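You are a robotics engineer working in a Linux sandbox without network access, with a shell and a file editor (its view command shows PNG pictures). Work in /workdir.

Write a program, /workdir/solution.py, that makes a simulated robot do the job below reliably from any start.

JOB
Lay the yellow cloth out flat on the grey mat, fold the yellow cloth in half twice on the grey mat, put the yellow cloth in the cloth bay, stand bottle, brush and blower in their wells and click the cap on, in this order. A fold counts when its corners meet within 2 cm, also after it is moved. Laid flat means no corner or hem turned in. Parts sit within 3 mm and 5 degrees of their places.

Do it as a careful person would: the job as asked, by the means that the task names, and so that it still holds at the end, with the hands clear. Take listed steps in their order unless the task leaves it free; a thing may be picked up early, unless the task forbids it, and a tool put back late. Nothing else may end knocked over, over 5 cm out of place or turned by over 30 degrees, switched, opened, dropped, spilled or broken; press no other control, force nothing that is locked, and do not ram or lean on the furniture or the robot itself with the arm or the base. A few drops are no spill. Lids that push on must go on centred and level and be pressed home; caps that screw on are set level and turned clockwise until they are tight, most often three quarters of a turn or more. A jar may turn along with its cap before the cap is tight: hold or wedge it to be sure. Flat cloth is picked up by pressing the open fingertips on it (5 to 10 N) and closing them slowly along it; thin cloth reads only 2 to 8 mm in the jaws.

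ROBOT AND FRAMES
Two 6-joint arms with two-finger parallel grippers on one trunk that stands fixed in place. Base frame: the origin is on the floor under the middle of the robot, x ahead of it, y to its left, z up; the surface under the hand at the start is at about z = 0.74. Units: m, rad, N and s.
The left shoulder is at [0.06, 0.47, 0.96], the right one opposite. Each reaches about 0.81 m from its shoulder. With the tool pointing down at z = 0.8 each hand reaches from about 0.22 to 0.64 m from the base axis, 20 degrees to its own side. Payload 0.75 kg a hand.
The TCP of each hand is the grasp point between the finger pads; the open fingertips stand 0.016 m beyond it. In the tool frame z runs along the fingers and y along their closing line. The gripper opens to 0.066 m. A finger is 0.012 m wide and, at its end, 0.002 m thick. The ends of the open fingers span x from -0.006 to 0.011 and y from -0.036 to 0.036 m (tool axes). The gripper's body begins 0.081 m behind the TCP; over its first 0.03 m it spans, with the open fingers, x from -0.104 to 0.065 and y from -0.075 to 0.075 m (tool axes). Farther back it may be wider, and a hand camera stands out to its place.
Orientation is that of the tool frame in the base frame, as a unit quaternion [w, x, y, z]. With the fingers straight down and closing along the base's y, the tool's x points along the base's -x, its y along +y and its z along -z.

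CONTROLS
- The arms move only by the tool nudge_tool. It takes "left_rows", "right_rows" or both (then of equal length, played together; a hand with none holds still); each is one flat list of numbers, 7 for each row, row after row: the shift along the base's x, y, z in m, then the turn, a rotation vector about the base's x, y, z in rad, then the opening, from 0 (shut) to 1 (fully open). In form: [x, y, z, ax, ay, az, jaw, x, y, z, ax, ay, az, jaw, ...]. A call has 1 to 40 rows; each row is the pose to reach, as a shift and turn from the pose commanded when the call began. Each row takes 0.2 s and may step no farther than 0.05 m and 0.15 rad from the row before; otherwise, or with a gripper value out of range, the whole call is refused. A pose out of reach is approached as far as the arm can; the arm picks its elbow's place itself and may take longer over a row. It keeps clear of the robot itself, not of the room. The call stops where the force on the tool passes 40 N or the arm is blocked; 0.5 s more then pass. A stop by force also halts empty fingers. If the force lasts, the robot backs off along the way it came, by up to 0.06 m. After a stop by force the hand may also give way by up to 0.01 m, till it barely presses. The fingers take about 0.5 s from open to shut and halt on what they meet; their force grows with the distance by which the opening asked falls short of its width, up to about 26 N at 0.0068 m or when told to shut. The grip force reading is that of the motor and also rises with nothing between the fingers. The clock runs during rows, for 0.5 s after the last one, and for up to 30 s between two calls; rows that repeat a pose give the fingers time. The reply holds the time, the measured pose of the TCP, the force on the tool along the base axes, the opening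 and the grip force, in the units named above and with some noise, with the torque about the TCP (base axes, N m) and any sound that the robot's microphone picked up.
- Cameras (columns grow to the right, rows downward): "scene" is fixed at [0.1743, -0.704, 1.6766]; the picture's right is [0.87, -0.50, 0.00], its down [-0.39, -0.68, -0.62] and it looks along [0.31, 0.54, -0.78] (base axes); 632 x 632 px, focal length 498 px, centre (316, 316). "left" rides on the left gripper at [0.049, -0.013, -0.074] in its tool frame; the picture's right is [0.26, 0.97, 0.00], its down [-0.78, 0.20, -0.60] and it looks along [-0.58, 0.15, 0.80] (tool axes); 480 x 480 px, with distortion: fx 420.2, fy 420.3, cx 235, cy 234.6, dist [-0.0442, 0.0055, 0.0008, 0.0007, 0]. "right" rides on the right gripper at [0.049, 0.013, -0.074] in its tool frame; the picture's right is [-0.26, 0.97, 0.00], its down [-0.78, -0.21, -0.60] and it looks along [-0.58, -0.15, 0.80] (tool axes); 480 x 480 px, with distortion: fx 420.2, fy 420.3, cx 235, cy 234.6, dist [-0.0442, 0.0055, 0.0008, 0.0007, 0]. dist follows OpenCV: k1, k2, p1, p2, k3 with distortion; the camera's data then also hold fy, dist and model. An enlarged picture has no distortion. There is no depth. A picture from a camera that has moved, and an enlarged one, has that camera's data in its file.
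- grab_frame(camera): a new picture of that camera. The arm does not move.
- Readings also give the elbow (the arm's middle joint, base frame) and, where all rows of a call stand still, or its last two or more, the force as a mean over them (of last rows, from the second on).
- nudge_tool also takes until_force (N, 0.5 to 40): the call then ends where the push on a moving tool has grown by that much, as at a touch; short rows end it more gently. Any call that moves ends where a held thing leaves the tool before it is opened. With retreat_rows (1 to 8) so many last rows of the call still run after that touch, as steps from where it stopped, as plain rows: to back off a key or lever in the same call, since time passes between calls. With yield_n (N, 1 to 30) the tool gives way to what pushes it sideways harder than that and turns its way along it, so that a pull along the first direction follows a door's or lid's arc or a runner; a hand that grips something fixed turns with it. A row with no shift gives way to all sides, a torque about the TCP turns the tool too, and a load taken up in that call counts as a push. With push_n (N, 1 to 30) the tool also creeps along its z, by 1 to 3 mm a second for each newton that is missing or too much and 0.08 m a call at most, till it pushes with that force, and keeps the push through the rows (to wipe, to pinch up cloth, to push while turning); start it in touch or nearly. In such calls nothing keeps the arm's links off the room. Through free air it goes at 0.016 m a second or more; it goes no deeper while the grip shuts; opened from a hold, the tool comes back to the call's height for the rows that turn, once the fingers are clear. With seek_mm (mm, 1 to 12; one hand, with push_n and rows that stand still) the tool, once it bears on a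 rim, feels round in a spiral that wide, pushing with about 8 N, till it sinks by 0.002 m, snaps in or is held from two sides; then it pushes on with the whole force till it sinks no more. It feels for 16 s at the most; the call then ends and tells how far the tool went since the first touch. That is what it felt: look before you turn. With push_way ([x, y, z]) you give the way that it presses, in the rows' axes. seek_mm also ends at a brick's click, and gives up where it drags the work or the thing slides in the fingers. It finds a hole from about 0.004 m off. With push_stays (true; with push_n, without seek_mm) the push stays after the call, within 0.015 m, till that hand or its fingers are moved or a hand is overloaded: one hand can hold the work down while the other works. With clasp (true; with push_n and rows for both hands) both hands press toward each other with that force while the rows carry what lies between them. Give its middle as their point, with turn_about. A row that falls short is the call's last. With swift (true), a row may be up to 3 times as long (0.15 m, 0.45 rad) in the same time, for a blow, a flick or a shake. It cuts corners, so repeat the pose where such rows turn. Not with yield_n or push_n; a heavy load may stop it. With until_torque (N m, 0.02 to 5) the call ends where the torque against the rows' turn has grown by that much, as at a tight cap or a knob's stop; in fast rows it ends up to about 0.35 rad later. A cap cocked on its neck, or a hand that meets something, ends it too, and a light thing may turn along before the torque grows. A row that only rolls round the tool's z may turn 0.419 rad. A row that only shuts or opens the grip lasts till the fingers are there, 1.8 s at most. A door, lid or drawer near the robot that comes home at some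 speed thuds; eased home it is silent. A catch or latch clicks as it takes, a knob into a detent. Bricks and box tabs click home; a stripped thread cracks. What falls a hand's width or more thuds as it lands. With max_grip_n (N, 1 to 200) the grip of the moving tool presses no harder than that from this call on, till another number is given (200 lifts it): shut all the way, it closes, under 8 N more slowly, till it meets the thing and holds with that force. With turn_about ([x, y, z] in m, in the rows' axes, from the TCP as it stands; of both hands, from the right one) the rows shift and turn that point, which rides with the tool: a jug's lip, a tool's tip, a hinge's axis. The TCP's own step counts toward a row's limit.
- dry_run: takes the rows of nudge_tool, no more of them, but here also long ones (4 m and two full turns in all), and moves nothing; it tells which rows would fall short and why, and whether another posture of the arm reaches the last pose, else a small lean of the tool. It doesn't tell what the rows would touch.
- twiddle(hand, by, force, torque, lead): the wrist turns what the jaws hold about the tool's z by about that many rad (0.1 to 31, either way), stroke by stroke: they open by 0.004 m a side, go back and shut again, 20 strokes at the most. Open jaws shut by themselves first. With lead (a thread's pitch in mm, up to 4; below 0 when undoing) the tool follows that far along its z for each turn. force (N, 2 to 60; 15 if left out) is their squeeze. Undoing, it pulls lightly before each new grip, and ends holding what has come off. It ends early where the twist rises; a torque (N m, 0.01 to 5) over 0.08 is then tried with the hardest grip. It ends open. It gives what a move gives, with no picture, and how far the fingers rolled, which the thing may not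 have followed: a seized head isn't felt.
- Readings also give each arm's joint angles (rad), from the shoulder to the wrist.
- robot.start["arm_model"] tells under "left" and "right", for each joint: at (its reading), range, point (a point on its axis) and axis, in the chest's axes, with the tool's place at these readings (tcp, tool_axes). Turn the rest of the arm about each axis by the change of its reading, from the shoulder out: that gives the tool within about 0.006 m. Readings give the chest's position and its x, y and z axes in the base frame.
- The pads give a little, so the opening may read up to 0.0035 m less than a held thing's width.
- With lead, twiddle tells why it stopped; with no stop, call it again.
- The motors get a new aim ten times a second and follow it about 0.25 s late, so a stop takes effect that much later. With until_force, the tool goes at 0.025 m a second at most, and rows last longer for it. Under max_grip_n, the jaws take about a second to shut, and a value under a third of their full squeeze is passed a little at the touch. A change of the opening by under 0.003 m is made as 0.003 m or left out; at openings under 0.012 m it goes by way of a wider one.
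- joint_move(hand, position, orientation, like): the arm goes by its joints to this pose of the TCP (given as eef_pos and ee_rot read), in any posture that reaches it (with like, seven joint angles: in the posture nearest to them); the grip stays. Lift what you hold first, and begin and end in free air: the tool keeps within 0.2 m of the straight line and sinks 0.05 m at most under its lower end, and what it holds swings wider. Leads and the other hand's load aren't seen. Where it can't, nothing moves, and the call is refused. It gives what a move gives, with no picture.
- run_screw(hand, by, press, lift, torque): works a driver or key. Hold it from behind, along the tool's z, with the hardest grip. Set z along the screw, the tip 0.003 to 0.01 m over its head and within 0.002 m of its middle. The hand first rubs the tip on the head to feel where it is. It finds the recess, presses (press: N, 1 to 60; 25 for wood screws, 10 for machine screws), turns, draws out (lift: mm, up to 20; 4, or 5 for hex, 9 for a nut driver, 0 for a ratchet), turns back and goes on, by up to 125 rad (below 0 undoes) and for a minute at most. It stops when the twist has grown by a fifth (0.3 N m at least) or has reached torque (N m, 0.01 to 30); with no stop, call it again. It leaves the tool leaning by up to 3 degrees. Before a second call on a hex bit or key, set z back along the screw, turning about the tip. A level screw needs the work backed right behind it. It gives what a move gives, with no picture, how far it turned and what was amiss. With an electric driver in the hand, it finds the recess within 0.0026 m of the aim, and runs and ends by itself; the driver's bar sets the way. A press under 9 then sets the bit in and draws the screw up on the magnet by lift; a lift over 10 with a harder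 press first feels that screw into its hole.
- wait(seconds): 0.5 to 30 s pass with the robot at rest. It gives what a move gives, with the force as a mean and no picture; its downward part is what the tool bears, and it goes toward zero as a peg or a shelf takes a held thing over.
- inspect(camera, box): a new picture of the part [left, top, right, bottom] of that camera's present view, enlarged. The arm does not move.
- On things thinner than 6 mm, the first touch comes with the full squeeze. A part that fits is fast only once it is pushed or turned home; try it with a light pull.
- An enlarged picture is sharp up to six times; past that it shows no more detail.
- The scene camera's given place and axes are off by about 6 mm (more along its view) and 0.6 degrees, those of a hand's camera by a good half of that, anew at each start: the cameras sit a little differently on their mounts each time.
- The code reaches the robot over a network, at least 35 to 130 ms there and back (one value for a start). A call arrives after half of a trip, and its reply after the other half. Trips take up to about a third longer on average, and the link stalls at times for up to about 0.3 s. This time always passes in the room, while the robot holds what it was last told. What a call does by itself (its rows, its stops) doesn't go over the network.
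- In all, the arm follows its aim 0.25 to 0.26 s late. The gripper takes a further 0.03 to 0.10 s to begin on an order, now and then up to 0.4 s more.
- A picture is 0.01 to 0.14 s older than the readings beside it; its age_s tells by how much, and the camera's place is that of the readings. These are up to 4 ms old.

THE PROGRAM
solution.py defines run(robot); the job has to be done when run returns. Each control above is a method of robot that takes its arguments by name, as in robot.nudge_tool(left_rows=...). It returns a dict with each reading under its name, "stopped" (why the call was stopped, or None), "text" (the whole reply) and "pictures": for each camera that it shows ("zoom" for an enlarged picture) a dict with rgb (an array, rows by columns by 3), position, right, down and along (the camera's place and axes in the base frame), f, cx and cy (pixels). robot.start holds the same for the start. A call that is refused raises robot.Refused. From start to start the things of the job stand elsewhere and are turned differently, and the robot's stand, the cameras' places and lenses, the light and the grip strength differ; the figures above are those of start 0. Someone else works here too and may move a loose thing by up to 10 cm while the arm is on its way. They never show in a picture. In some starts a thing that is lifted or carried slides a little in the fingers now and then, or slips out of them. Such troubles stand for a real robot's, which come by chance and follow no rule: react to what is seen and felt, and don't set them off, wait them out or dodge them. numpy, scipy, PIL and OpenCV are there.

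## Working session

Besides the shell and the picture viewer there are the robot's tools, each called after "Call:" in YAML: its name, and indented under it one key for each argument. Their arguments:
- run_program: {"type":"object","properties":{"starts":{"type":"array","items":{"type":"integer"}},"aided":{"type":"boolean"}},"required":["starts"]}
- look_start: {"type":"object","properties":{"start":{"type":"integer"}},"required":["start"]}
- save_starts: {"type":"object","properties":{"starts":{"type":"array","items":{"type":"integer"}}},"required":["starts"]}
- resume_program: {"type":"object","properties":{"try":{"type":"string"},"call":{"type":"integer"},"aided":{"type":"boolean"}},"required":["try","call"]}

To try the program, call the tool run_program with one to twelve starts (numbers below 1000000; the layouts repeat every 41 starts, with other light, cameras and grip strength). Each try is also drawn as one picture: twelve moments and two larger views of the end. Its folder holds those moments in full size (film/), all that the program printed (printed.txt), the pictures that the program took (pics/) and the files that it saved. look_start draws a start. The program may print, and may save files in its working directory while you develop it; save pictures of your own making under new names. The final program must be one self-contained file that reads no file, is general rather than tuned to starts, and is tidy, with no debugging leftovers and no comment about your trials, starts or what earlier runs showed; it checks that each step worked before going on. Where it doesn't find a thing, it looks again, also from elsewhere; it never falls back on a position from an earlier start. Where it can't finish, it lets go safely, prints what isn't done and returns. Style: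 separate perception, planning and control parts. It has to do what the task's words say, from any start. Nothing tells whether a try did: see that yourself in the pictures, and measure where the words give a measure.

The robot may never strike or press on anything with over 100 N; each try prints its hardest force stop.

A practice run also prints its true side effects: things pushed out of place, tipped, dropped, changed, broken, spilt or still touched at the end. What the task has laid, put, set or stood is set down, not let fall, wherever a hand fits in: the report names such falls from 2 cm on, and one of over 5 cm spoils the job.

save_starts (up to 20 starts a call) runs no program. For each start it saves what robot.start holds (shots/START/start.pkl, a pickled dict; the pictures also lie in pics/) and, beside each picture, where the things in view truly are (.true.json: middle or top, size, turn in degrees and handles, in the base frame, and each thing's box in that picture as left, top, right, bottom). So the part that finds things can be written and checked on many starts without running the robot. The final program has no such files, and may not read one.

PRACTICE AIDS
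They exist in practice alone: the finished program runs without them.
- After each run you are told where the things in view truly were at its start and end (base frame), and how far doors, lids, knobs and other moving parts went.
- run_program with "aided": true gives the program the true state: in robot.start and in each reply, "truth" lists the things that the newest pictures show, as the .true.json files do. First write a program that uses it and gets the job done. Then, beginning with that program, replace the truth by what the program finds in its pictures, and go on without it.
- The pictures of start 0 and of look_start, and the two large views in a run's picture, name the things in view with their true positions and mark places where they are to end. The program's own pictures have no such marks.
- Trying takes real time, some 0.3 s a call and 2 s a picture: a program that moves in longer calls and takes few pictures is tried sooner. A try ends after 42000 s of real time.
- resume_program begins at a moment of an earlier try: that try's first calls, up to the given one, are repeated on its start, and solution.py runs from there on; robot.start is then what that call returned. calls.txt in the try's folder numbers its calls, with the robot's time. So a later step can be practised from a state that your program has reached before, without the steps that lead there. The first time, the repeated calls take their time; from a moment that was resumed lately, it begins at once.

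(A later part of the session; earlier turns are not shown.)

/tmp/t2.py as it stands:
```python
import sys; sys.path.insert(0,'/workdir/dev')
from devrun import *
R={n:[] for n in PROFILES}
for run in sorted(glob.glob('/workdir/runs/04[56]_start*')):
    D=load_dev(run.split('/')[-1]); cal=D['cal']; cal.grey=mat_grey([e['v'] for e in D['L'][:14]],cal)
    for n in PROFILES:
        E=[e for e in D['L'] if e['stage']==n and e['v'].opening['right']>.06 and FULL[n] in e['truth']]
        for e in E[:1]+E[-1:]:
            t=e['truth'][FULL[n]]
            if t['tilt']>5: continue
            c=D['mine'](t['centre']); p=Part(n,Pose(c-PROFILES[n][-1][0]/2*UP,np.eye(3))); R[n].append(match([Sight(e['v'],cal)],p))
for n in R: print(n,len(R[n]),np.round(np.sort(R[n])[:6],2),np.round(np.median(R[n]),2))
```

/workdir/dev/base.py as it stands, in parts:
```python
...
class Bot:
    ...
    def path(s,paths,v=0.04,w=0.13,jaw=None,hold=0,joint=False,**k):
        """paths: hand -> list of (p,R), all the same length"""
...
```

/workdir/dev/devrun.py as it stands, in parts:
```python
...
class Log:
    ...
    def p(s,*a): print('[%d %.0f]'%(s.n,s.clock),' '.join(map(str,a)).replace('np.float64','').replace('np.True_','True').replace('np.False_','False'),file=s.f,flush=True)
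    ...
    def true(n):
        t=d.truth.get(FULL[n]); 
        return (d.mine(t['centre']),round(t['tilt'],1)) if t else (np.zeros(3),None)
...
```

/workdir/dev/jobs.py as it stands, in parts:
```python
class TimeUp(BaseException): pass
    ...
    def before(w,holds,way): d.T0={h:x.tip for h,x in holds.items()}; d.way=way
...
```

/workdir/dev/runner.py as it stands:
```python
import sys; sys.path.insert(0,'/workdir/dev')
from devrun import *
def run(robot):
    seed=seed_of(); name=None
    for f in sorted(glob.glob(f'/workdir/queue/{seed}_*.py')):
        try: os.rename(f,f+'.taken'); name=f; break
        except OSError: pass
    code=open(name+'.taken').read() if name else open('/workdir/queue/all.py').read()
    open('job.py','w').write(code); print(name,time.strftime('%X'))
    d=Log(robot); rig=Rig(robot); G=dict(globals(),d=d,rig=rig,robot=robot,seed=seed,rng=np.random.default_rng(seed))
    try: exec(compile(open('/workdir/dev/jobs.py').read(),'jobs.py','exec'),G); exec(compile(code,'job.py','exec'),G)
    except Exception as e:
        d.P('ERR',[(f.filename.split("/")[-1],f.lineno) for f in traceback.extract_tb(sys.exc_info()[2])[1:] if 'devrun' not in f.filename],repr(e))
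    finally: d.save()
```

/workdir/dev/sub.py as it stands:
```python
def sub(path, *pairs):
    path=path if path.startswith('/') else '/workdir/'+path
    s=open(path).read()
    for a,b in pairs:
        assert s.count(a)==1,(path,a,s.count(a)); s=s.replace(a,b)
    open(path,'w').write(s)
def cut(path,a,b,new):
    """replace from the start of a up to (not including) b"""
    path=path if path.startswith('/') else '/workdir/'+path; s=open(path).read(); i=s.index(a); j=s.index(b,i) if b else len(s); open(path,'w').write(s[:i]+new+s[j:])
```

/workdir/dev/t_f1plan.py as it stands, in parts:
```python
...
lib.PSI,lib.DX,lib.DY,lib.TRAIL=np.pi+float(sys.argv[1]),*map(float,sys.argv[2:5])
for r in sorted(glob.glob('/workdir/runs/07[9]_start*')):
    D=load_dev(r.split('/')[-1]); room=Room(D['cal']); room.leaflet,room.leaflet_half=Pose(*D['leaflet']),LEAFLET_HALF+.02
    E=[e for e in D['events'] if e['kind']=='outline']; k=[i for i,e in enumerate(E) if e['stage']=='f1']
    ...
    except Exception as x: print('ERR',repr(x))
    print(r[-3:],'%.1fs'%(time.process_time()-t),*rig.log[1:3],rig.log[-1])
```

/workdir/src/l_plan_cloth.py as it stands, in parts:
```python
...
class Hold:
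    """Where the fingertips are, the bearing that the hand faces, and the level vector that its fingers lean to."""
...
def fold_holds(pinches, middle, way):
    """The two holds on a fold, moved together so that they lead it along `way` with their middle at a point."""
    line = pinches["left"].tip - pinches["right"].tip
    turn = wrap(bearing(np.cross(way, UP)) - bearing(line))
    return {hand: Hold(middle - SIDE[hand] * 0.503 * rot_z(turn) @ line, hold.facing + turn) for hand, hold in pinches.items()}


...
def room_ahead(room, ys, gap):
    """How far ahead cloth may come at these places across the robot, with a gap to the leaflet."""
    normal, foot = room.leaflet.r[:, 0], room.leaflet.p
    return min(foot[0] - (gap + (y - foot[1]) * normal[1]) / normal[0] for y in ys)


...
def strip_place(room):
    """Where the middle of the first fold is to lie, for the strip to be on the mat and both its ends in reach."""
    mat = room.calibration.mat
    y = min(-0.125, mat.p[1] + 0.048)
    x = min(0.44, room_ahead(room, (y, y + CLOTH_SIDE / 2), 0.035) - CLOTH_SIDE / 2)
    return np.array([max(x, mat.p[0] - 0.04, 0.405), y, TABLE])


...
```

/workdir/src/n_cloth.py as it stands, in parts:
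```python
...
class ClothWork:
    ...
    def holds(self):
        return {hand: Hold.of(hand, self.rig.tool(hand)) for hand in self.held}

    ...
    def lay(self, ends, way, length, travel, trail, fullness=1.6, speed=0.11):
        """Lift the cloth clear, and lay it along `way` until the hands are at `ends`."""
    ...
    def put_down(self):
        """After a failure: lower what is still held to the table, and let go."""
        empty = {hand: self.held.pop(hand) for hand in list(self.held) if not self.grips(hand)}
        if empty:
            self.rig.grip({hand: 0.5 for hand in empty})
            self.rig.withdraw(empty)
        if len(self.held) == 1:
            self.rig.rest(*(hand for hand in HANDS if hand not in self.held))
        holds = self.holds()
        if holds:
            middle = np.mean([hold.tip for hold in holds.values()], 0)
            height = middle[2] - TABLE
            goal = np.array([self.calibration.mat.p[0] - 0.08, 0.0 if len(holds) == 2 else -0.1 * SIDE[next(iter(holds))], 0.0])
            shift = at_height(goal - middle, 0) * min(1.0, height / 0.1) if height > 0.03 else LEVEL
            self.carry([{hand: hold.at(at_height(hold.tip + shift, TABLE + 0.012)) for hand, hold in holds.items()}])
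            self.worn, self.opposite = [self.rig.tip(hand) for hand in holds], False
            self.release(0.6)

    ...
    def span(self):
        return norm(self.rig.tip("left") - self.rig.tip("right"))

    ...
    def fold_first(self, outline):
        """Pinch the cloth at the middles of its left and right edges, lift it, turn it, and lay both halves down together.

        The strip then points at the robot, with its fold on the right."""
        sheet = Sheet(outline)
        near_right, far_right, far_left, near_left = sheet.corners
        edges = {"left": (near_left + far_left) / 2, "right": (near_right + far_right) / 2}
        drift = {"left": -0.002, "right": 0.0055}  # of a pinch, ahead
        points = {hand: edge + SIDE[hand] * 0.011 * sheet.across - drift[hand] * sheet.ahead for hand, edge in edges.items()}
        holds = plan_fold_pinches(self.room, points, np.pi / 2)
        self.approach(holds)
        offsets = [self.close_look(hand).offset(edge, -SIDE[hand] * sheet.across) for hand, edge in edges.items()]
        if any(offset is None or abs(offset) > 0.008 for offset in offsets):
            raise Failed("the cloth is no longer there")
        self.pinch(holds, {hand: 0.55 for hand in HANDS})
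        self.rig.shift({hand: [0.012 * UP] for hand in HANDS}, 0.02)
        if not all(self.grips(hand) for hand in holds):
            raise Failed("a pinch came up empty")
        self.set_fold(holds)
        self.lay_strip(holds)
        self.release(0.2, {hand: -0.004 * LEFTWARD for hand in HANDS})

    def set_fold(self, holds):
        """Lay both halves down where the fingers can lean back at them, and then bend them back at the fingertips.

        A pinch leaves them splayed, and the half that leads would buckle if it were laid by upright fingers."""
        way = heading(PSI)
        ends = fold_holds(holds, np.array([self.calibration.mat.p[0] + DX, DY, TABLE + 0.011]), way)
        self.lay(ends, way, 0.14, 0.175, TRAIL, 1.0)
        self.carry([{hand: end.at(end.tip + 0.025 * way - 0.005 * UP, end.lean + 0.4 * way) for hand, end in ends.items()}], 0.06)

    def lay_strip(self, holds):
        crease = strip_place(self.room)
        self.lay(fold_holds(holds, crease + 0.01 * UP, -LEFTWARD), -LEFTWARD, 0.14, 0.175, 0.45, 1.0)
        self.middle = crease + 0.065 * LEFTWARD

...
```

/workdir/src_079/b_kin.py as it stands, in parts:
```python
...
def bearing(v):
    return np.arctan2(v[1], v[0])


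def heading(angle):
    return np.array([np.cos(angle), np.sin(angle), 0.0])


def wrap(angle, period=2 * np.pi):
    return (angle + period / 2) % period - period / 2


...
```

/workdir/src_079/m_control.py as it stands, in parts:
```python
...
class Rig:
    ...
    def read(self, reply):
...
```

```bash
cd /workdir; python - <<'E'
import sys; sys.path.insert(0,'dev')
from sub import *
sub('src/n_cloth.py',('''        self.set_fold(holds)
        self.lay_strip(holds)
''','''        holds = self.holds()
        self.set_fold(holds)
        self.lay_strip(holds)
'''),('''        way = heading(PSI)
        ends = fold_holds(holds, np.array([self.calibration.mat.p[0] + DX, DY, TABLE + 0.011]), way)
        self.lay(ends, way, 0.14, 0.175, TRAIL, 1.0)
''','''        way, farthest = heading(np.pi + 0.72), min(0.645, room_ahead(self.room, (-0.1, -0.02), 0.028))
        ends = fold_holds(holds, np.array([farthest - 0.227, -0.062, TABLE + 0.011]), way)
        self.lay(ends, way, 0.14, 0.175, 0.6, 1.0)
'''))
s=open('/workdir/dev/t_f1plan.py').read()
import re
s=re.sub(r"lib.PSI.*\n","",s).replace("'/workdir/runs/07[9]_start*'","'/workdir/runs/0[67]*_start*'").replace("    D=load_dev","    if not os.path.exists(r+'/dev.pkl'): continue\n    D=load_dev").replace("print(r[-3:],","print(r[-12:],int(r.split('start')[1])%41,r3(room.calibration.mat.p[:2]),r3(room_ahead(room,(-.1,-.02),0)),")
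open('/workdir/dev/t_f1plan.py','w').write(s)
E
python dev/t_f1plan.py > /tmp/o.txt; grep -c . /tmp/o.txt; grep -A1 ERR /tmp/o.txt | cut -c1-200;  grep -v ERR /tmp/o.txt | sort -k5,5n | cut -c1-170 | head -12
```

```text
25
079_start214 9 [439, -69] 631 0.4s [(l,[279,48,11],[0.2,0.5]),(r,[471,-172,11],[0.4,0.5])] [(l,[260,31,6],[-0.3,-0.3]),(r,[453,-188,6],[-0.3,-0.3])] [(l,[276,-125,10],[0.
078_start214 9 [439, -69] 633 0.6s [(l,[280,48,11],[0.2,0.5]),(r,[473,-172,11],[0.4,0.5])] [(l,[261,31,6],[-0.3,-0.3]),(r,[454,-188,6],[-0.3,-0.3])] [(l,[277,-125,10],[0.
078_start231 26 [434, -171] 636 0.6s [(l,[284,48,11],[0.3,0.5]),(r,[478,-172,11],[0.2,0.4])] [(l,[266,32,6],[-0.3,-0.3]),(r,[459,-189,6],[-0.3,-0.2])] [(l,[291,-125,10],[
076_start188 24 [489, -63] 660 0.6s [(l,[308,49,11],[0.5,0.4]),(r,[502,-173,11],[0.3,0.4])] [(l,[289,32,6],[-0.3,-0.3]),(r,[483,-189,6],[-0.2,-0.2])] [(l,[302,-125,10],[-
078_start208 3 [490, -75] 661 0.6s [(l,[309,49,11],[0.5,0.4]),(r,[503,-173,11],[0.3,0.4])] [(l,[290,32,6],[-0.3,-0.3]),(r,[484,-189,6],[-0.2,-0.2])] [(l,[303,-125,10],[0.
078_start229 24 [489, -66] 663 0.6s [(l,[311,49,11],[0.5,0.4]),(r,[505,-173,11],[0.3,0.5])] [(l,[292,32,6],[-0.3,-0.3]),(r,[487,-189,6],[-0.2,-0.2])] [(l,[302,-125,10],[-
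079_start274 28 [434, -68] 667 0.4s [(l,[316,47,11],[0.5,0.4]),(r,[507,-171,11],[0.3,0.4])] [(l,[297,30,6],[-0.3,-0.3]),(r,[488,-187,6],[-0.2,-0.2])] [(l,[295,-125,10],[0
079_start226 21 [485, -122] 671 0.4s [(l,[319,48,11],[0.5,0.4]),(r,[512,-172,11],[0.3,0.5])] [(l,[301,31,6],[-0.3,-0.3]),(r,[493,-188,6],[-0.2,-0.2])] [(l,[299,-125,10],[
078_start215 10 [436, -67] 673 0.6s [(l,[321,48,11],[0.5,0.4]),(r,[514,-172,11],[0.3,0.5])] [(l,[302,32,6],[-0.3,-0.3]),(r,[496,-189,6],[-0.2,-0.2])] [(l,[293,-125,10],[0
078_start222 17 [487, -171] 674 0.6s [(l,[321,48,11],[0.5,0.4]),(r,[515,-172,11],[0.3,0.4])] [(l,[302,32,6],[-0.3,-0.3]),(r,[496,-189,6],[-0.2,-0.2])] [(l,[300,-125,10],[
079_start222 17 [487, -171] 674 0.4s [(l,[321,49,11],[0.5,0.4]),(r,[515,-173,11],[0.3,0.4])] [(l,[302,32,6],[-0.3,-0.3]),(r,[496,-189,6],[-0.2,-0.2])] [(l,[300,-125,10],[
062_start119 37 [435, -172] 685 0.6s [(l,[322,48,11],[0.5,0.4]),(r,[514,-172,11],[0.3,0.4])] [(l,[303,31,6],[-0.3,-0.3]),(r,[495,-188,6],[-0.2,-0.2])] [(l,[294,-125,10],[
```

```bash
cd /workdir; sed -e "s/LEAFLET_HALF+.02$/LEAFLET_HALF+.02; room.leaflet=room.leaflet.shifted([room.calibration.mat.p[0]+.165-room_ahead(room,(-.1,-.02),0),0,0])/" dev/t_f1plan.py > /tmp/t2.py; python /tmp/t2.py > /tmp/o.txt;  grep -A1 ERR /tmp/o.txt | cut -c1-200;  grep -v ERR /tmp/o.txt | sort -k5,5n | cut -c1-170 | head -4; python - <<'E'
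import json,glob
out={}
for f in glob.glob('/workdir/shots/*/pics/*scene.true.json')+glob.glob('/workdir/shots/*/*scene.true.json'):
    k=int(f.split('/')[3])%41; T=json.load(open(f)); T=T if isinstance(T,list) else T.get('things',T)
    try:
        L=[t for t in T if 'leaflet' in t['name']]; M=[t for t in T if 'mat' in t['name']]
        if L and M: out[k]=(round((M[0].get('top') or M[0]['centre'])[0],3),[round(x,3) for x in (L[0].get('centre') or L[0]['top'])[:2]],L[0].get('turn') or L[0].get('yaw'))
    except Exception as e: print(e); break
print(sorted(out.items(),key=lambda kv:kv[1][1][0])[:8])
E
```

```text
062_start121 39 [432, -167] 597 0.7s [(l,[244,48,11],[-0.2,0.4]),(r,[438,-172,11],[0.2,0.3])] [(l,[225,32,6],[-0.3,-0.3]),(r,[419,-189,6],[-0.3,-0.3])] [(l,[258,-125,10],
078_start231 26 [434, -171] 599 0.5s [(l,[248,48,11],[-0.1,0.4]),(r,[441,-172,11],[0.2,0.3])] [(l,[229,32,6],[-0.3,-0.3]),(r,[422,-189,6],[-0.3,-0.3])] [(l,[258,-125,10],
079_start274 28 [434, -68] 599 0.4s [(l,[249,47,11],[-0.1,0.4]),(r,[440,-171,11],[0.2,0.4])] [(l,[230,30,6],[-0.3,-0.3]),(r,[421,-187,6],[-0.3,-0.3])] [(l,[260,-125,10],[
079_start284 38 [434, -70] 599 0.5s [(l,[246,49,11],[-0.1,0.4]),(r,[440,-173,11],[0.3,0.6])] [(l,[227,32,6],[-0.3,-0.3]),(r,[421,-189,6],[-0.3,-0.3])] [(l,[258,-125,10],[
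[(27, (0.435, [0.712, -0.269], -88.0)), (9, (0.435, [0.722, -0.014], -74.0)), (16, (0.435, [0.74, -0.3], -99.0)), (11, (0.485, [0.743, -0.071], -79.0)), (15, (0.485, [0.745, -0.088], -84.0)), (21, (0.485, [0.768, -0.042], -79.0)), (5, (0.485, [0.789, -0.162], -84.0)), (1, (0.485, [0.801, -0.159], -98.0))]
```

```bash
cd /workdir; sed -n '/def fold_first/,/def place_strip/p' src/n_cloth.py; sed -n '/^def f1_trial/,$p' dev/jobs.py; cat queue/all.py; ls queue; ls runs | tail -1
```

```text
    def fold_first(self, outline):
        """Pinch the cloth at the middles of its left and right edges, lift it, turn it, and lay both halves down together.

        The strip then points at the robot, with its fold on the right."""
        sheet = Sheet(outline)
        near_right, far_right, far_left, near_left = sheet.corners
        edges = {"left": (near_left + far_left) / 2, "right": (near_right + far_right) / 2}
        drift = {"left": -0.002, "right": 0.0055}  # of a pinch, ahead
        points = {hand: edge + SIDE[hand] * 0.011 * sheet.across - drift[hand] * sheet.ahead for hand, edge in edges.items()}
        holds = plan_fold_pinches(self.room, points, np.pi / 2)
        self.approach(holds)
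        offsets = [self.close_look(hand).offset(edge, -SIDE[hand] * sheet.across) for hand, edge in edges.items()]
        if any(offset is None or abs(offset) > 0.008 for offset in offsets):
            raise Failed("the cloth is no longer there")
        self.pinch(holds, {hand: 0.55 for hand in HANDS})
        self.rig.shift({hand: [0.012 * UP] for hand in HANDS}, 0.02)
        if not all(self.grips(hand) for hand in holds):
            raise Failed("a pinch came up empty")
        holds = self.holds()
        self.set_fold(holds)
        self.lay_strip(holds)
        self.release(0.2, {hand: -0.004 * LEFTWARD for hand in HANDS})

    def set_fold(self, holds):
        """Lay both halves down where the fingers can lean back at them, and then bend them back at the fingertips.

        A pinch leaves them splayed, and the half that leads would buckle if it were laid by upright fingers."""
        way, farthest = heading(np.pi + 0.72), min(0.645, room_ahead(self.room, (-0.1, -0.02), 0.028))
        ends = fold_holds(holds, np.array([farthest - 0.227, -0.062, TABLE + 0.011]), way)
        self.lay(ends, way, 0.14, 0.175, 0.6, 1.0)
        self.carry([{hand: end.at(end.tip + 0.025 * way - 0.005 * UP, end.lean + 0.4 * way) for hand, end in ends.items()}], 0.06)

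    def lay_strip(self, holds):
        crease = strip_place(self.room)
        self.lay(fold_holds(holds, crease + 0.01 * UP, -LEFTWARD), -LEFTWARD, 0.14, 0.175, 0.45, 1.0)
        self.middle = crease + 0.065 * LEFTWARD

    def place_strip(self, outline):
def f1_trial():
    def laid(what):
        K=d.cloth()[0]; out=[]; short={}
        for h in HANDS:
            T=rig.tip(h); k=np.argsort(np.abs(d.C0[:,1]-d.T0[h][1]))[:2]; k=k[np.argsort(d.C0[k,0])]; dist=norm((K[k]-T)[:,:2]); short[h]=dist[1]-dist[0]
            out+=[h[0],'h',r3(T[2]-TABLE),'lean',np.round(Hold.of(h,rig.tool(h)).lean[:2],2).tolist(),r3(dist),'gap',r3(K[k[1]]-K[k[0]])]
        d.p('TRIAL',what,*out); d.zoom(at_height((rig.tip('left')+rig.tip('right'))/2,TABLE),.2); return short
    def before(w,holds,way): d.T0={h:x.tip for h,x in holds.items()}; d.way=way
    d.wrap(ClothWork,'set_fold',lambda w,r,*a:(rig.look('left'),laid('set')),before)
    plain=ClothWork.lay_strip
    def lay_strip(w,holds):
        plain(w,holds); rig.look('left'); short=laid('strip')
        if short['left']>.009:
            w.set_fold(holds,d.way)
            crease,turn=strip_place(w.room),wrap(np.pi-bearing(holds['left'].tip-holds['right'].tip))
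            ends={h:Hold(crease+SIDE[h]*(w.span()/2+.001)*AHEAD+.01*UP,x.facing+turn) for h,x in holds.items()}
            ends['left']=ends['left'].at(ends['left'].tip+[0,.012,.024])
            w.lay(ends,-LEFTWARD,.135,.175,.45,1.); rig.look('left'); laid('high'); w.middle=crease+.065*LEFTWARD
    ClothWork.lay_strip=lay_strip
begin(720)
full()
all.py
lay1.py
079_start284
```

```bash
cd /workdir; python - <<'E'
import sys; sys.path.insert(0,'dev')
from sub import *
sub('dev/jobs.py',("def before(w,holds,way): d.T0={h:x.tip for h,x in holds.items()}; d.way=way","def before(w,holds): d.T0={h:x.tip for h,x in holds.items()}"),
("""            w.set_fold(holds,d.way)
            crease,turn=strip_place(w.room),wrap(np.pi-bearing(holds['left'].tip-holds['right'].tip))
            ends={h:Hold(crease+SIDE[h]*(w.span()/2+.001)*AHEAD+.01*UP,x.facing+turn) for h,x in holds.items()}
""","""            w.set_fold(holds)
            crease=strip_place(w.room); ends=fold_holds(holds,crease+.01*UP,-LEFTWARD)
"""))
E
printf 'begin(660)\nf1_trial()\nfull()\n' > queue/all.py; cmp solution.py dev/runner.py; timeout 300 python dev/mock.py 2 /workdir/solution.py 2>&1 | tail -5 | cut -c1-200; sed -n 1,40p dev/lib.py | head -20; rm -rf src_080; cp -r src src_080
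```

```text
spreading: no second corner is in reach
spreading: no second corner is in reach
[661] TIME UP spread
real 32
sim 661 calls 423
import os,glob,pickle,sys,json
os.environ.setdefault('OMP_NUM_THREADS','1'); os.environ.setdefault('OPENBLAS_NUM_THREADS','1')
for _f in sorted(glob.glob('/workdir/src/*.py')): exec(compile(open(_f).read(),_f,'exec'))
np.set_printoptions(precision=4,suppress=True,linewidth=170)
from montage import montage
def rd_joints(r):
    return {h:np.array(r[h+'_joint angles'])[[0,1,3,4,5,6]]*[SIDE[h],1,1,SIDE[h],1,SIDE[h]] for h in HANDS}
def mkview(cam,pic,r): return View(cam,pic,rd_joints(r),{h:r[h+'_opening'] for h in HANDS})
def shot(i):
    s=pickle.load(open(f'/workdir/shots/{i}/start.pkl','rb')); T={}
    for c in ['scene','left','right']:
        for x in json.load(open(f'/workdir/shots/{i}/pics/000_{c}.true.json'))['things']: T[x['name']]=x
    return {c:mkview(c,s['pictures'][c],s) for c in s['pictures']},T
SHOTS=list(range(46))+[82,83,1000,2001]
def load_log(run):
    L=pickle.load(open(f'/workdir/runs/{run}/log.pkl','rb'))
    for e in L:
        v=View.__new__(View); v.__dict__.update(e['view']); v.pose=Pose(*v.pose); v.read=Pose(*v.read); e['v']=v
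    return L
def load_cal(seed):
```

Call:
run_program:
  starts: [295,298,305,320,322,323,327,314,299,301,311,321]
  aided: true

```text
start 295: the program ran to its end; ended at 545 s after 370 calls; force stops 0; side effects: none; picture: runs/080_start295/film.png
truly, at the start (base frame, m): yellow cloth middle [0.563, 0.185, 0.759], its own corners [[0.476, 0.257, 0.749], [0.483, 0.171, 0.742], [0.614, 0.102, 0.741], [0.568, 0.3, 0.741]], 26% lying open; grey mat top [0.485, -0.12, 0.74], turned -90.0 degrees; cloth bay top [0.473, -0.47, 0.752], turned -90.0 degrees; screen cleaner bottle middle [0.305, -0.344, 0.799], turned 175.0 degrees; red vent brush middle [0.422, -0.644, 0.75], turned 2.0 degrees; black dust blower middle [0.331, -0.578, 0.798], turned -141.0 degrees; blue spray cap middle [0.334, -0.479, 0.762], turned 136.0 degrees; cleaning board middle [0.467, -0.47, 0.744], turned -90.0 degrees; blue cleaning case middle [0.502, -0.47, 0.762], turned -90.0 degrees
truly, at the end (base frame, m): yellow cloth middle [0.476, -0.476, 0.759], its own corners [[0.543, -0.401, 0.758], [0.549, -0.401, 0.757], [0.544, -0.396, 0.76], [0.549, -0.412, 0.759]], 25% lying open; grey mat top [0.485, -0.12, 0.74], turned -90.0 degrees; cloth bay top [0.473, -0.47, 0.752], turned -90.0 degrees; screen cleaner bottle middle [0.6, -0.407, 0.803], turned -167.0 degrees; red vent brush middle [0.601, -0.466, 0.794], turned -136.0 degrees; black dust blower middle [0.6, -0.528, 0.802], turned -169.0 degrees; blue spray cap middle [0.6, -0.407, 0.844], turned 135.0 degrees; cleaning board middle [0.467, -0.47, 0.744], turned -90.0 degrees; blue cleaning case middle [0.502, -0.47, 0.762], turned -90.0 degrees
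None 18:06:18
[220] FLAT after 155 1.0 sides [313, 318, 313, 313] skew -0.4 z [8, 7, 6, 2] at [466, -95] 133
[273] F1 far/near [-6, 10, 4] [-9, -12, 5] sheet [311, 161, 325, 151] 7 excess 13 162
[342] F2 max 21 near-far [-3, 8, 2] sheet [174, 175, 143, 153] 16 excess 22 206
[379] BAY max 17 [73, 68, 759] outline [-80, -90] [91, 74] excess 12 235
[412] sits bottle True true [0.2, 0.3, -0.2] 0
[471] sits brush True true [0.4, 0.2, 0.0] 0
[502] sits blower True true [-0.4, 0.2, 0.0] 0
[541] sits cap True true [-1.1, 1.5, -1.2] 0
[541] DONE []
real 2780

start 298: the program ran to its end; ended at 566 s after 378 calls; force stops 0; side effects: none; picture: runs/080_start298/film.png
truly, at the start (base frame, m): yellow cloth middle [0.58, 0.243, 0.76], its own corners [[0.476, 0.276, 0.752], [0.536, 0.187, 0.742], [0.666, 0.153, 0.741], [0.55, 0.329, 0.741]], 22% lying open; grey mat top [0.485, -0.12, 0.74], turned -90.0 degrees; cloth bay top [0.473, -0.47, 0.752], turned -90.0 degrees; screen cleaner bottle middle [0.311, -0.372, 0.799], turned 149.0 degrees; red vent brush middle [0.329, -0.498, 0.79], turned -90.0 degrees; black dust blower middle [0.329, -0.565, 0.798], turned -90.0 degrees; blue spray cap middle [0.326, -0.421, 0.762], turned -81.0 degrees; cleaning board middle [0.467, -0.47, 0.744], turned -90.0 degrees; blue cleaning case middle [0.502, -0.47, 0.762], turned -90.0 degrees; leaflet middle [0.743, -0.071, 0.873], turned -79.0 degrees
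truly, at the end (base frame, m): yellow cloth middle [0.474, -0.485, 0.757], its own corners [[0.55, -0.418, 0.755], [0.555, -0.417, 0.753], [0.552, -0.415, 0.768], [0.56, -0.418, 0.759]], 25% lying open; grey mat top [0.485, -0.12, 0.74], turned -90.0 degrees; cloth bay top [0.474, -0.473, 0.752], turned -90.0 degrees; screen cleaner bottle middle [0.601, -0.41, 0.803], turned 134.0 degrees; red vent brush middle [0.601, -0.469, 0.794], turned -76.0 degrees; black dust blower middle [0.602, -0.53, 0.802], turned -118.0 degrees; blue spray cap middle [0.601, -0.41, 0.844], turned -75.0 degrees; cleaning board middle [0.467, -0.47, 0.744], turned -90.0 degrees; blue cleaning case middle [0.503, -0.472, 0.762], turned -90.0 degrees
None 18:06:14
[254] FLAT after 186 0.98 sides [317, 316, 312, 311] skew 0.5 z [1, 3, 1, 8] at [451, -93] 159
[304] F1 far/near [-3, 7, 0] [-4, -6, 0] sheet [318, 165, 319, 149] 6 excess 12 188
[382] F2 max 21 near-far [-7, 11, 10] sheet [166, 186, 158, 145] 15 excess 33 233
[421] BAY max 16 [81, 55, 759] outline [-77, -99] [88, 67] excess 6 262
[454] sits bottle True true [0.1, 0.1, -0.2] 0
[487] sits brush True true [-0.8, -0.9, 0.0] 0
[519] sits blower True true [0.1, 0.0, 0.0] 0
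[562] sits cap True true [-0.2, 0.2, -1.2] 0
[562] DONE []
real 3034

start 305: the program ran to its end; ended at 664 s after 418 calls; force stops 0; side effects: none; picture: runs/080_start305/film.png
truly, at the start (base frame, m): yellow cloth middle [0.57, 0.221, 0.758], its own corners [[0.458, 0.223, 0.744], [0.518, 0.15, 0.741], [0.681, 0.195, 0.743], [0.528, 0.317, 0.741]], 22% lying open; grey mat top [0.485, -0.12, 0.74], turned -90.0 degrees; cloth bay top [0.473, -0.47, 0.752], turned -90.0 degrees; screen cleaner bottle middle [0.306, -0.429, 0.799], turned -76.0 degrees; red vent brush middle [0.299, -0.486, 0.79], turned -75.0 degrees; black dust blower middle [0.307, -0.585, 0.798], turned -126.0 degrees; blue spray cap middle [0.405, -0.324, 0.752], turned -177.0 degrees; cleaning board middle [0.467, -0.47, 0.744], turned -90.0 degrees; blue cleaning case middle [0.502, -0.47, 0.762], turned -90.0 degrees
truly, at the end (base frame, m): yellow cloth middle [0.524, -0.058, 0.745], its own corners [[0.601, 0.015, 0.741], [0.596, 0.02, 0.743], [0.597, 0.021, 0.75], [0.592, 0.018, 0.75]], 25% lying open; grey mat top [0.485, -0.12, 0.74], turned -90.0 degrees; cloth bay top [0.473, -0.47, 0.752], turned -90.0 degrees; screen cleaner bottle middle [0.306, -0.429, 0.799], turned -76.0 degrees; red vent brush middle [0.299, -0.486, 0.79], turned -75.0 degrees; black dust blower middle [0.307, -0.585, 0.798], turned -126.0 degrees; blue spray cap middle [0.363, -0.646, 0.754], turned 126.0 degrees; blue cleaning case middle [0.502, -0.47, 0.762], turned -90.0 degrees; cleaning board middle [0.467, -0.47, 0.744], turned -90.0 degrees; leaflet middle [0.807, -0.102, 0.873], turned -94.0 degrees; white lead plug middle [0.596, -0.643, 0.752], turned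 0.0 degrees; white lead middle [0.69, -0.643, 0.751]; grey lead plug middle [0.583, -0.703, 0.752], turned -2.0 degrees; grey lead middle [0.69, -0.703, 0.751]; lead board middle [0.69, -0.698, 0.744], turned -90.0 degrees; blue lead plug middle [0.553, -0.758, 0.752], turned -4.0 degrees
None 18:05:36
[546] FLAT after 464 0.97 sides [316, 316, 301, 299] skew 3.8 z [7, 6, 6, 1] at [469, -95] 347
[601] F1 far/near [-4, 3, 7] [-13, 4, 2] sheet [320, 166, 320, 147] 7 excess 13 378
[664] TIME UP f2
real 3532

start 320: the program ran to its end; ended at 553 s after 377 calls; force stops 0; side effects: none; picture: runs/080_start320/film.png
truly, at the start (base frame, m): yellow cloth middle [0.559, 0.194, 0.76], its own corners [[0.446, 0.218, 0.747], [0.51, 0.151, 0.741], [0.661, 0.146, 0.741], [0.538, 0.267, 0.744]], 21% lying open; grey mat top [0.485, -0.12, 0.74], turned -90.0 degrees; cloth bay top [0.473, -0.47, 0.752], turned -90.0 degrees; screen cleaner bottle middle [0.328, -0.268, 0.756], turned 179.0 degrees; red vent brush middle [0.329, -0.498, 0.79], turned -90.0 degrees; black dust blower middle [0.311, -0.567, 0.798], turned -114.0 degrees; blue spray cap middle [0.329, -0.44, 0.762], turned -90.0 degrees; cleaning board middle [0.467, -0.47, 0.744], turned -90.0 degrees; blue cleaning case middle [0.502, -0.47, 0.762], turned -90.0 degrees
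truly, at the end (base frame, m): yellow cloth middle [0.471, -0.481, 0.757], its own corners [[0.547, -0.417, 0.757], [0.552, -0.411, 0.758], [0.549, -0.412, 0.765], [0.555, -0.411, 0.761]], 25% lying open; grey mat top [0.485, -0.12, 0.74], turned -90.0 degrees; cloth bay top [0.473, -0.47, 0.752], turned -90.0 degrees; screen cleaner bottle middle [0.601, -0.407, 0.803], turned 103.0 degrees; red vent brush middle [0.6, -0.467, 0.794], turned -75.0 degrees; black dust blower middle [0.603, -0.529, 0.802], turned -143.0 degrees; blue spray cap middle [0.601, -0.407, 0.844], turned -91.0 degrees; cleaning board middle [0.467, -0.47, 0.744], turned -90.0 degrees; blue cleaning case middle [0.502, -0.47, 0.762], turned -90.0 degrees
None 18:06:18
[244] FLAT after 177 0.98 sides [314, 316, 315, 311] skew 1.5 z [1, 5, 3, 8] at [465, -87] 158
[306] F1 far/near [-5, 1, 0] [-5, 3, 3] sheet [317, 156, 324, 153] 7 excess 12 190
[377] F2 max 17 near-far [0, 9, 9] sheet [154, 177, 164, 152] 10 excess 24 234
[413] BAY max 11 [77, 57, 760] outline [-82, -97] [84, 68] excess 7 262
[446] sits bottle True true [-0.7, 1.1, -0.2] 0
[478] sits brush True true [-1.0, -0.8, 0.0] 0
[508] sits blower True true [1.2, -1.1, 0.0] 0
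[549] sits cap True true [0.0, 1.0, -1.2] 0
[549] DONE []
real 2886

start 322: the program ran to its end; ended at 663 s after 417 calls; force stops 0; side effects: none; picture: runs/080_start322/film.png
truly, at the start (base frame, m): yellow cloth middle [0.518, 0.118, 0.761], its own corners [[0.43, 0.19, 0.748], [0.449, 0.102, 0.744], [0.562, 0.016, 0.741], [0.541, 0.206, 0.751]], 21% lying open; cloth bay top [0.473, -0.47, 0.752], turned -90.0 degrees; screen cleaner bottle middle [0.329, -0.375, 0.799], turned -90.0 degrees; red vent brush middle [0.309, -0.598, 0.79], turned -137.0 degrees; black dust blower middle [0.379, -0.669, 0.758], turned -8.0 degrees; blue spray cap middle [0.302, -0.556, 0.762], turned -97.0 degrees; cleaning board middle [0.467, -0.47, 0.744], turned -90.0 degrees; blue cleaning case middle [0.502, -0.47, 0.762], turned -90.0 degrees
truly, at the end (base frame, m): yellow cloth middle [0.464, -0.1, 0.742], its own corners [[0.62, 0.059, 0.745], [0.621, -0.256, 0.741], [0.308, -0.259, 0.743], [0.311, 0.048, 0.744]], 97% lying open; grey mat top [0.485, -0.12, 0.74], turned -90.0 degrees; cloth bay top [0.473, -0.47, 0.752], turned -90.0 degrees; screen cleaner bottle middle [0.33, -0.426, 0.799], turned -90.0 degrees; red vent brush middle [0.309, -0.598, 0.79], turned -137.0 degrees; black dust blower middle [0.379, -0.669, 0.758], turned -8.0 degrees; blue spray cap middle [0.302, -0.556, 0.762], turned -97.0 degrees
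truly, parts that move: top spares cabinet drawer slides from 0 (shut) to 315 (open) mm: 0 at the start, 0 to 0 on the way, 0 at the end
None 18:05:36
[237] FLAT after 174 0.98 sides [314, 301, 307, 311] skew -0.3 z [1, 4, 18, 4] at [459, -95] 150
[294] F1 far/near [-3, 2, 1] [11, -4, 20] sheet [314, 158, 315, 148] 6 excess 8 182
[361] F2 max 27 near-far [0, -2, 17] sheet [158, 184, 162, 152] 12 excess 31 225
the cloth: the cloth's edge is out of reach
[368] F2 max 27 near-far [0, -2, 17] sheet [159, 172, 158, 156] 12 excess 19 233
the cloth: the cloth's edge is out of reach
[374] F2 max 27 near-far [0, -2, 17] sheet [159, 178, 159, 154] 13 excess 25 241
the cloth: the cloth's edge is out of reach
[381] F2 max 27 near-far [0, -2, 17] sheet [159, 175, 159, 155] 13 excess 22 249
the cloth: the cloth's edge is out of reach
[662] TIME UP spread
real 4151

start 323: the program ran to its end; ended at 547 s after 387 calls; force stops 0; side effects: none; picture: runs/080_start323/film.png
truly, at the start (base frame, m): yellow cloth middle [0.548, 0.181, 0.759], its own corners [[0.457, 0.236, 0.746], [0.485, 0.177, 0.741], [0.606, 0.067, 0.741], [0.577, 0.286, 0.741]], 22% lying open; grey mat top [0.485, -0.12, 0.74], turned -90.0 degrees; cloth bay top [0.473, -0.47, 0.752], turned -90.0 degrees; screen cleaner bottle middle [0.323, -0.357, 0.799], turned -59.0 degrees; red vent brush middle [0.329, -0.498, 0.79], turned -90.0 degrees; black dust blower middle [0.31, -0.593, 0.798], turned 0.0 degrees; blue spray cap middle [0.329, -0.44, 0.762], turned -90.0 degrees; cleaning board middle [0.467, -0.47, 0.744], turned -90.0 degrees; blue cleaning case middle [0.502, -0.47, 0.762], turned -90.0 degrees
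truly, at the end (base frame, m): yellow cloth middle [0.471, -0.474, 0.759], its own corners [[0.537, -0.395, 0.757], [0.54, -0.385, 0.76], [0.539, -0.401, 0.765], [0.547, -0.404, 0.762]], 26% lying open; grey mat top [0.485, -0.12, 0.74], turned -90.0 degrees; cloth bay top [0.474, -0.47, 0.752], turned -90.0 degrees; screen cleaner bottle middle [0.602, -0.407, 0.803], turned -59.0 degrees; red vent brush middle [0.6, -0.465, 0.794], turned -136.0 degrees; black dust blower middle [0.601, -0.527, 0.802], turned -17.0 degrees; blue spray cap middle [0.602, -0.407, 0.844], turned -69.0 degrees; cleaning board middle [0.467, -0.47, 0.744], turned -90.0 degrees; blue cleaning case middle [0.503, -0.47, 0.762], turned -90.0 degrees
None 18:05:36
[245] FLAT after 179 0.98 sides [315, 316, 313, 310] skew 0.6 z [3, 7, 1, 8] at [463, -92] 157
[295] F1 far/near [-7, 0, 2] [-4, -13, 2] sheet [318, 162, 322, 152] 4 excess 10 188
[366] F2 max 15 near-far [1, 5, 9] sheet [180, 176, 147, 155] 11 excess 25 232
[404] BAY max 21 [67, 74, 761] outline [-76, -93] [85, 85] excess 22 261
[436] sits bottle True true [0.8, 1.1, -0.2] 0
[466] sits brush True true [-1.2, 1.3, 0.0] 0
[497] sits blower True true [0.1, 1.2, 0.0] 0
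[544] sits cap True true [0.4, 1.0, -1.2] 0
[544] DONE []
real 2926

start 327: the program ran to its end; ended at 662 s after 397 calls; force stops 1, the hardest at 40 N; side effects: none; picture: runs/080_start327/film.png
truly, at the start (base frame, m): yellow cloth middle [0.479, 0.139, 0.757], its own corners [[0.36, 0.143, 0.751], [0.428, 0.074, 0.741], [0.59, 0.103, 0.741], [0.454, 0.246, 0.741]], 22% lying open; grey mat top [0.435, -0.17, 0.74], turned -90.0 degrees; cloth bay top [0.423, -0.52, 0.752], turned -90.0 degrees; screen cleaner bottle middle [0.256, -0.322, 0.756], turned -180.0 degrees; red vent brush middle [0.276, -0.527, 0.79], turned -168.0 degrees; black dust blower middle [0.279, -0.615, 0.798], turned -90.0 degrees; blue spray cap middle [0.262, -0.477, 0.762], turned -71.0 degrees; cleaning board middle [0.417, -0.52, 0.744], turned -90.0 degrees; blue cleaning case middle [0.452, -0.52, 0.762], turned -90.0 degrees; leaflet middle [0.77, -0.064, 0.873], turned -106.0 degrees
truly, at the end (base frame, m): yellow cloth middle [0.41, -0.507, 0.757], its own corners [[0.459, -0.422, 0.771], [0.473, -0.431, 0.776], [0.478, -0.463, 0.769], [0.453, -0.421, 0.769]], 25% lying open; grey mat top [0.435, -0.17, 0.74], turned -90.0 degrees; cloth bay top [0.423, -0.52, 0.752], turned -90.0 degrees; screen cleaner bottle middle [0.552, -0.457, 0.803], turned 166.0 degrees; red vent brush middle [0.55, -0.516, 0.794], turned 173.0 degrees; black dust blower middle [0.279, -0.615, 0.798], turned -90.0 degrees; blue spray cap middle [0.262, -0.477, 0.762], turned -71.0 degrees; cleaning board middle [0.417, -0.52, 0.744], turned -90.0 degrees; blue cleaning case middle [0.452, -0.52, 0.762], turned -90.0 degrees; leaflet middle [0.77, -0.064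, 0.873], turned -106.0 degrees; white lead plug middle [0.546, -0.693, 0.752], turned 0.0 degrees; grey lead plug middle [0.533, -0.753, 0.752], turned -2.0 degrees; blue lead plug middle [0.503, -0.808, 0.752], turned -4.0 degrees; white lead middle [0.64, -0.693, 0.751]; grey lead middle [0.64, -0.753, 0.751]; lead board middle [0.64, -0.748, 0.744], turned -90.0 degrees
None 18:05:36
[392] FLAT after 320 0.99 sides [311, 316, 311, 314] skew -1.3 z [11, 3, 3, 4] at [425, -146] 221
[477] F1 far/near [2, 24, 0] [-1, 26, 0] sheet [314, 150, 319, 153] 4 excess 7 267
[552] F2 max 40 near-far [6, -4, 17] sheet [146, 163, 173, 156] 13 excess 18 310
[593] BAY max 49 [43, 86, 771] outline [-98, -82] [86, 97] excess 10 340
[628] sits bottle True true [1.8, 1.3, -0.2] 0
[659] sits brush True true [-0.2, 0.3, 0.0] 0
[662] TIME UP parts
real 3886

start 314: the program ran to its end; ended at 661 s after 467 calls; force stops 0; side effects: none; picture: runs/080_start314/film.png
truly, at the start (base frame, m): yellow cloth middle [0.416, 0.137, 0.76], its own corners [[0.313, 0.194, 0.754], [0.356, 0.112, 0.741], [0.493, 0.058, 0.741], [0.436, 0.239, 0.741]], 22% lying open; grey mat top [0.435, -0.17, 0.74], turned -90.0 degrees; cloth bay top [0.423, -0.52, 0.752], turned -90.0 degrees; screen cleaner bottle middle [0.283, -0.326, 0.756], turned 179.0 degrees; red vent brush middle [0.292, -0.466, 0.79], turned -139.0 degrees; black dust blower middle [0.279, -0.615, 0.798], turned -90.0 degrees; blue spray cap middle [0.366, -0.366, 0.752], turned 175.0 degrees; blue cleaning case middle [0.452, -0.52, 0.762], turned -90.0 degrees; cleaning board middle [0.417, -0.52, 0.744], turned -90.0 degrees; leaflet middle [0.712, -0.269, 0.873], turned -88.0 degrees; white lead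 plug middle [0.546, -0.693, 0.752], turned 0.0 degrees
truly, at the end (base frame, m): yellow cloth middle [0.42, -0.527, 0.756], its own corners [[0.501, -0.462, 0.755], [0.502, -0.459, 0.753], [0.496, -0.458, 0.76], [0.502, -0.456, 0.757]], 26% lying open; grey mat top [0.435, -0.17, 0.74], turned -90.0 degrees; cloth bay top [0.422, -0.52, 0.752], turned -90.0 degrees; screen cleaner bottle middle [0.549, -0.458, 0.803], turned -157.0 degrees; red vent brush middle [0.551, -0.515, 0.794], turned 172.0 degrees; black dust blower middle [0.551, -0.577, 0.802], turned -106.0 degrees; blue spray cap middle [0.549, -0.458, 0.845], turned -137.0 degrees; blue cleaning case middle [0.451, -0.52, 0.762], turned -90.0 degrees; cleaning board middle [0.417, -0.52, 0.744], turned -90.0 degrees; leaflet middle [0.712, -0.269, 0.873], turned -88.0 degrees; white lead plug middle [0.546, -0.693, 0.752], turned 0.0 degrees; white lead middle [0.64, -0.693, 0.751]; grey lead plug middle [0.533, -0.753, 0.752], turned -2.0 degrees; white lead plug middle [0.734, -0.693, 0.752], turned 179.0 degrees; lead board middle [0.64, -0.748, 0.744], turned -90.0 degrees; grey lead middle [0.64, -0.753, 0.751]
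None 18:06:16
[360] FLAT after 250 0.98 sides [315, 313, 316, 310] skew 2.0 z [1, 6, 1, 6] at [427, -139] 247
[421] F1 far/near [-3, 1, 3] [-2, 6, 5] sheet [317, 164, 320, 148] 6 excess 11 278
[492] F2 max 11 near-far [-2, 5, 4] sheet [158, 176, 164, 153] 12 excess 23 323
[529] BAY max 9 [78, 62, 756] outline [-85, -95] [79, 72] excess 7 350
[563] sits bottle True true [-1.5, 0.3, -0.2] 0
[597] sits brush True true [0.7, 1.1, 0.0] 0
[629] sits blower True true [0.7, 1.2, 0.0] 0
[660] TIME UP parts
real 3253

start 299: the program ran to its end; ended at 665 s after 420 calls; force stops 0; side effects: screen cloth is still touched; picture: runs/080_start299/film.png
truly, at the start (base frame, m): yellow cloth middle [0.496, 0.2, 0.758], its own corners [[0.406, 0.276, 0.748], [0.415, 0.19, 0.741], [0.523, 0.085, 0.742], [0.531, 0.287, 0.768]], 25% lying open; grey mat top [0.485, -0.12, 0.74], turned -90.0 degrees; cloth bay top [0.473, -0.47, 0.752], turned -90.0 degrees; screen cleaner bottle middle [0.329, -0.436, 0.799], turned -13.0 degrees; red vent brush middle [0.329, -0.498, 0.79], turned -90.0 degrees; black dust blower middle [0.329, -0.565, 0.798], turned -90.0 degrees; blue spray cap middle [0.272, -0.353, 0.752], turned 89.0 degrees; cleaning board middle [0.467, -0.47, 0.744], turned -90.0 degrees; blue cleaning case middle [0.502, -0.47, 0.762], turned -90.0 degrees
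truly, at the end (base frame, m): yellow cloth middle [0.447, -0.021, 0.743], its own corners [[0.601, 0.133, 0.745], [0.581, -0.166, 0.741], [0.299, -0.174, 0.748], [0.304, 0.125, 0.758]], 89% lying open; grey mat top [0.485, -0.12, 0.74], turned -90.0 degrees; cloth bay top [0.473, -0.47, 0.752], turned -90.0 degrees; screen cleaner bottle middle [0.329, -0.436, 0.799], turned -13.0 degrees; red vent brush middle [0.329, -0.498, 0.79], turned -90.0 degrees; black dust blower middle [0.329, -0.565, 0.798], turned -90.0 degrees; blue spray cap middle [0.272, -0.353, 0.752], turned 89.0 degrees; cleaning board middle [0.467, -0.47, 0.744], turned -90.0 degrees; blue cleaning case middle [0.502, -0.47, 0.762], turned -90.0 degrees
None 18:05:34
spreading: the cloth is out of reach
spreading: the cloth is out of reach
spreading: the cloth is out of reach
[665] TIME UP spread
real 3531

start 301: the program ran to its end; ended at 662 s after 400 calls; force stops 1, the hardest at 40 N; side effects: screen cloth is still touched; picture: runs/080_start301/film.png
truly, at the start (base frame, m): yellow cloth middle [0.481, 0.189, 0.758], its own corners [[0.365, 0.205, 0.751], [0.416, 0.128, 0.744], [0.585, 0.161, 0.741], [0.435, 0.284, 0.742]], 23% lying open; grey mat top [0.485, -0.12, 0.74], turned -90.0 degrees; cloth bay top [0.473, -0.47, 0.752], turned -90.0 degrees; screen cleaner bottle middle [0.333, -0.438, 0.799], turned 14.0 degrees; red vent brush middle [0.329, -0.498, 0.79], turned -90.0 degrees; black dust blower middle [0.301, -0.596, 0.798], turned 112.0 degrees; blue spray cap middle [0.265, -0.492, 0.752], turned -93.0 degrees; cleaning board middle [0.467, -0.47, 0.744], turned -90.0 degrees; blue cleaning case middle [0.502, -0.47, 0.762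], turned -90.0 degrees
truly, at the end (base frame, m): yellow cloth middle [0.511, -0.043, 0.747], its own corners [[0.602, -0.014, 0.746], [0.591, 0.026, 0.743], [0.601, 0.025, 0.755], [0.576, 0.023, 0.755]], 26% lying open; grey mat top [0.485, -0.12, 0.74], turned -90.0 degrees; cloth bay top [0.473, -0.47, 0.752], turned -90.0 degrees; screen cleaner bottle middle [0.333, -0.438, 0.799], turned 14.0 degrees; red vent brush middle [0.329, -0.498, 0.79], turned -90.0 degrees; black dust blower middle [0.301, -0.596, 0.798], turned 112.0 degrees; blue spray cap middle [0.265, -0.492, 0.752], turned -93.0 degrees; cleaning board middle [0.467, -0.47, 0.744], turned -90.0 degrees; leaflet middle [0.833, -0.134, 0.873], turned -93.0 degrees; blue cleaning case middle [0.502, -0.47, 0.762], turned -90.0 degrees
None 18:05:34
spreading: a pinch came up empty
spreading: the cloth is out of reach
spreading: the cloth is out of reach
[425] FLAT after 392 0.97 sides [304, 314, 306, 315] skew 0.8 z [1, 13, 1, 11] at [466, -94] 254
[503] F1 far/near [-15, 31, 2] [-12, 14, 0] sheet [320, 166, 327, 153] 12 excess 17 298
[585] F2 max 43 near-far [-9, 17, 11] sheet [159, 176, 159, 168] 15 excess 23 351
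the cloth: a pose is out of reach
[632] F2 max 48 near-far [-9, 19, 11] sheet [160, 180, 159, 163] 13 excess 27 380
the cloth: a pose is out of reach
[662] TIME UP st
real 4032

start 311: the program ran to its end; ended at 531 s after 353 calls; force stops 0; side effects: none; picture: runs/080_start311/film.png
truly, at the start (base frame, m): yellow cloth middle [0.468, 0.249, 0.759], its own corners [[0.349, 0.257, 0.747], [0.408, 0.193, 0.746], [0.59, 0.211, 0.745], [0.441, 0.353, 0.741]], 22% lying open; cloth bay top [0.473, -0.42, 0.752], turned -90.0 degrees; screen cleaner bottle middle [0.3, -0.445, 0.799], turned 164.0 degrees; red vent brush middle [0.346, -0.46, 0.79], turned 88.0 degrees; black dust blower middle [0.326, -0.544, 0.798], turned 5.0 degrees; blue spray cap middle [0.339, -0.339, 0.762], turned 138.0 degrees; cleaning board middle [0.467, -0.42, 0.744], turned -90.0 degrees; blue cleaning case middle [0.502, -0.42, 0.762], turned -90.0 degrees; white lead plug middle [0.596, -0.593, 0.752], turned 0.0 degrees; white lead middle [0.69, -0.593, 0.751]
truly, at the end (base frame, m): yellow cloth middle [0.46, -0.432, 0.757], its own corners [[0.512, -0.343, 0.757], [0.524, -0.34, 0.756], [0.516, -0.342, 0.765], [0.544, -0.367, 0.755]], 27% lying open; grey mat top [0.485, -0.07, 0.74], turned -90.0 degrees; cloth bay top [0.473, -0.42, 0.752], turned -90.0 degrees; screen cleaner bottle middle [0.6, -0.358, 0.803], turned 157.0 degrees; red vent brush middle [0.601, -0.417, 0.794], turned 132.0 degrees; black dust blower middle [0.601, -0.479, 0.802], turned -26.0 degrees; blue spray cap middle [0.6, -0.358, 0.844], turned 145.0 degrees; cleaning board middle [0.467, -0.42, 0.744], turned -90.0 degrees; blue cleaning case middle [0.502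, -0.42, 0.762], turned -90.0 degrees; white lead plug middle [0.596, -0.593, 0.752], turned 0.0 degrees
None 18:06:10
[201] FLAT after 168 0.97 sides [313, 316, 313, 311] skew -0.3 z [1, 3, 5, 6] at [477, -63] 111
[253] F1 far/near [-10, 0, 2] [-10, -25, 5] sheet [319, 157, 319, 156] 7 excess 10 142
[327] F2 max 29 near-far [3, -2, 7] sheet [158, 170, 153, 154] 11 excess 17 186
[366] BAY max 39 [50, 72, 758] outline [-97, -99] [73, 79] excess 24 215
[399] sits bottle True true [0.7, 0.1, -0.2] 0
[431] sits brush True true [-0.6, -1.4, 0.0] 0
[462] sits blower True true [0.2, -1.3, 0.0] 0
[512] sits cap True true [-0.1, 0.3, -0.2] 0
[527] sits cap True true [-1.4, 0.1, -1.2] 0
[527] DONE []
real 2933

start 321: the program ran to its end; ended at 663 s after 443 calls; force stops 0; side effects: none; picture: runs/080_start321/film.png
truly, at the start (base frame, m): yellow cloth middle [0.422, 0.301, 0.76], its own corners [[0.342, 0.373, 0.753], [0.357, 0.313, 0.741], [0.445, 0.198, 0.741], [0.436, 0.4, 0.756]], 21% lying open; grey mat top [0.435, -0.07, 0.74], turned -90.0 degrees; cloth bay top [0.423, -0.42, 0.752], turned -90.0 degrees; screen cleaner bottle middle [0.267, -0.4, 0.799], turned -59.0 degrees; red vent brush middle [0.279, -0.448, 0.79], turned -90.0 degrees; black dust blower middle [0.279, -0.515, 0.798], turned -90.0 degrees; blue spray cap middle [0.354, -0.573, 0.752], turned 0.0 degrees; cleaning board middle [0.417, -0.42, 0.744], turned -90.0 degrees; blue cleaning case middle [0.452, -0.42, 0.762], turned -90.0 degrees; white lead plug middle [0.546, -0.593, 0.752], turned 0.0 degrees
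truly, at the end (base frame, m): yellow cloth middle [0.395, -0.063, 0.742], its own corners [[0.237, -0.217, 0.745], [0.55, -0.22, 0.748], [0.554, 0.089, 0.746], [0.242, 0.099, 0.741]], 99% lying open; grey mat top [0.435, -0.07, 0.74], turned -90.0 degrees; cloth bay top [0.423, -0.42, 0.752], turned -90.0 degrees; screen cleaner bottle middle [0.267, -0.4, 0.799], turned -59.0 degrees; red vent brush middle [0.279, -0.448, 0.79], turned -90.0 degrees; black dust blower middle [0.279, -0.515, 0.798], turned -90.0 degrees; blue spray cap middle [0.354, -0.573, 0.752], turned 0.0 degrees
None 18:06:12
[48] searched bottle err [-0.1, -0.1, 0.4] tilt 0 seen 0.2
[61] searched brush err [-0.2, -0.4, -0.2] tilt 0 seen 0.4
[661] FLAT after 600 0.99 sides [313, 309, 312, 316] skew -0.4 z [5, 8, 6, 1] at [396, -63] 443
[661] TIME UP f1
real 3559
```

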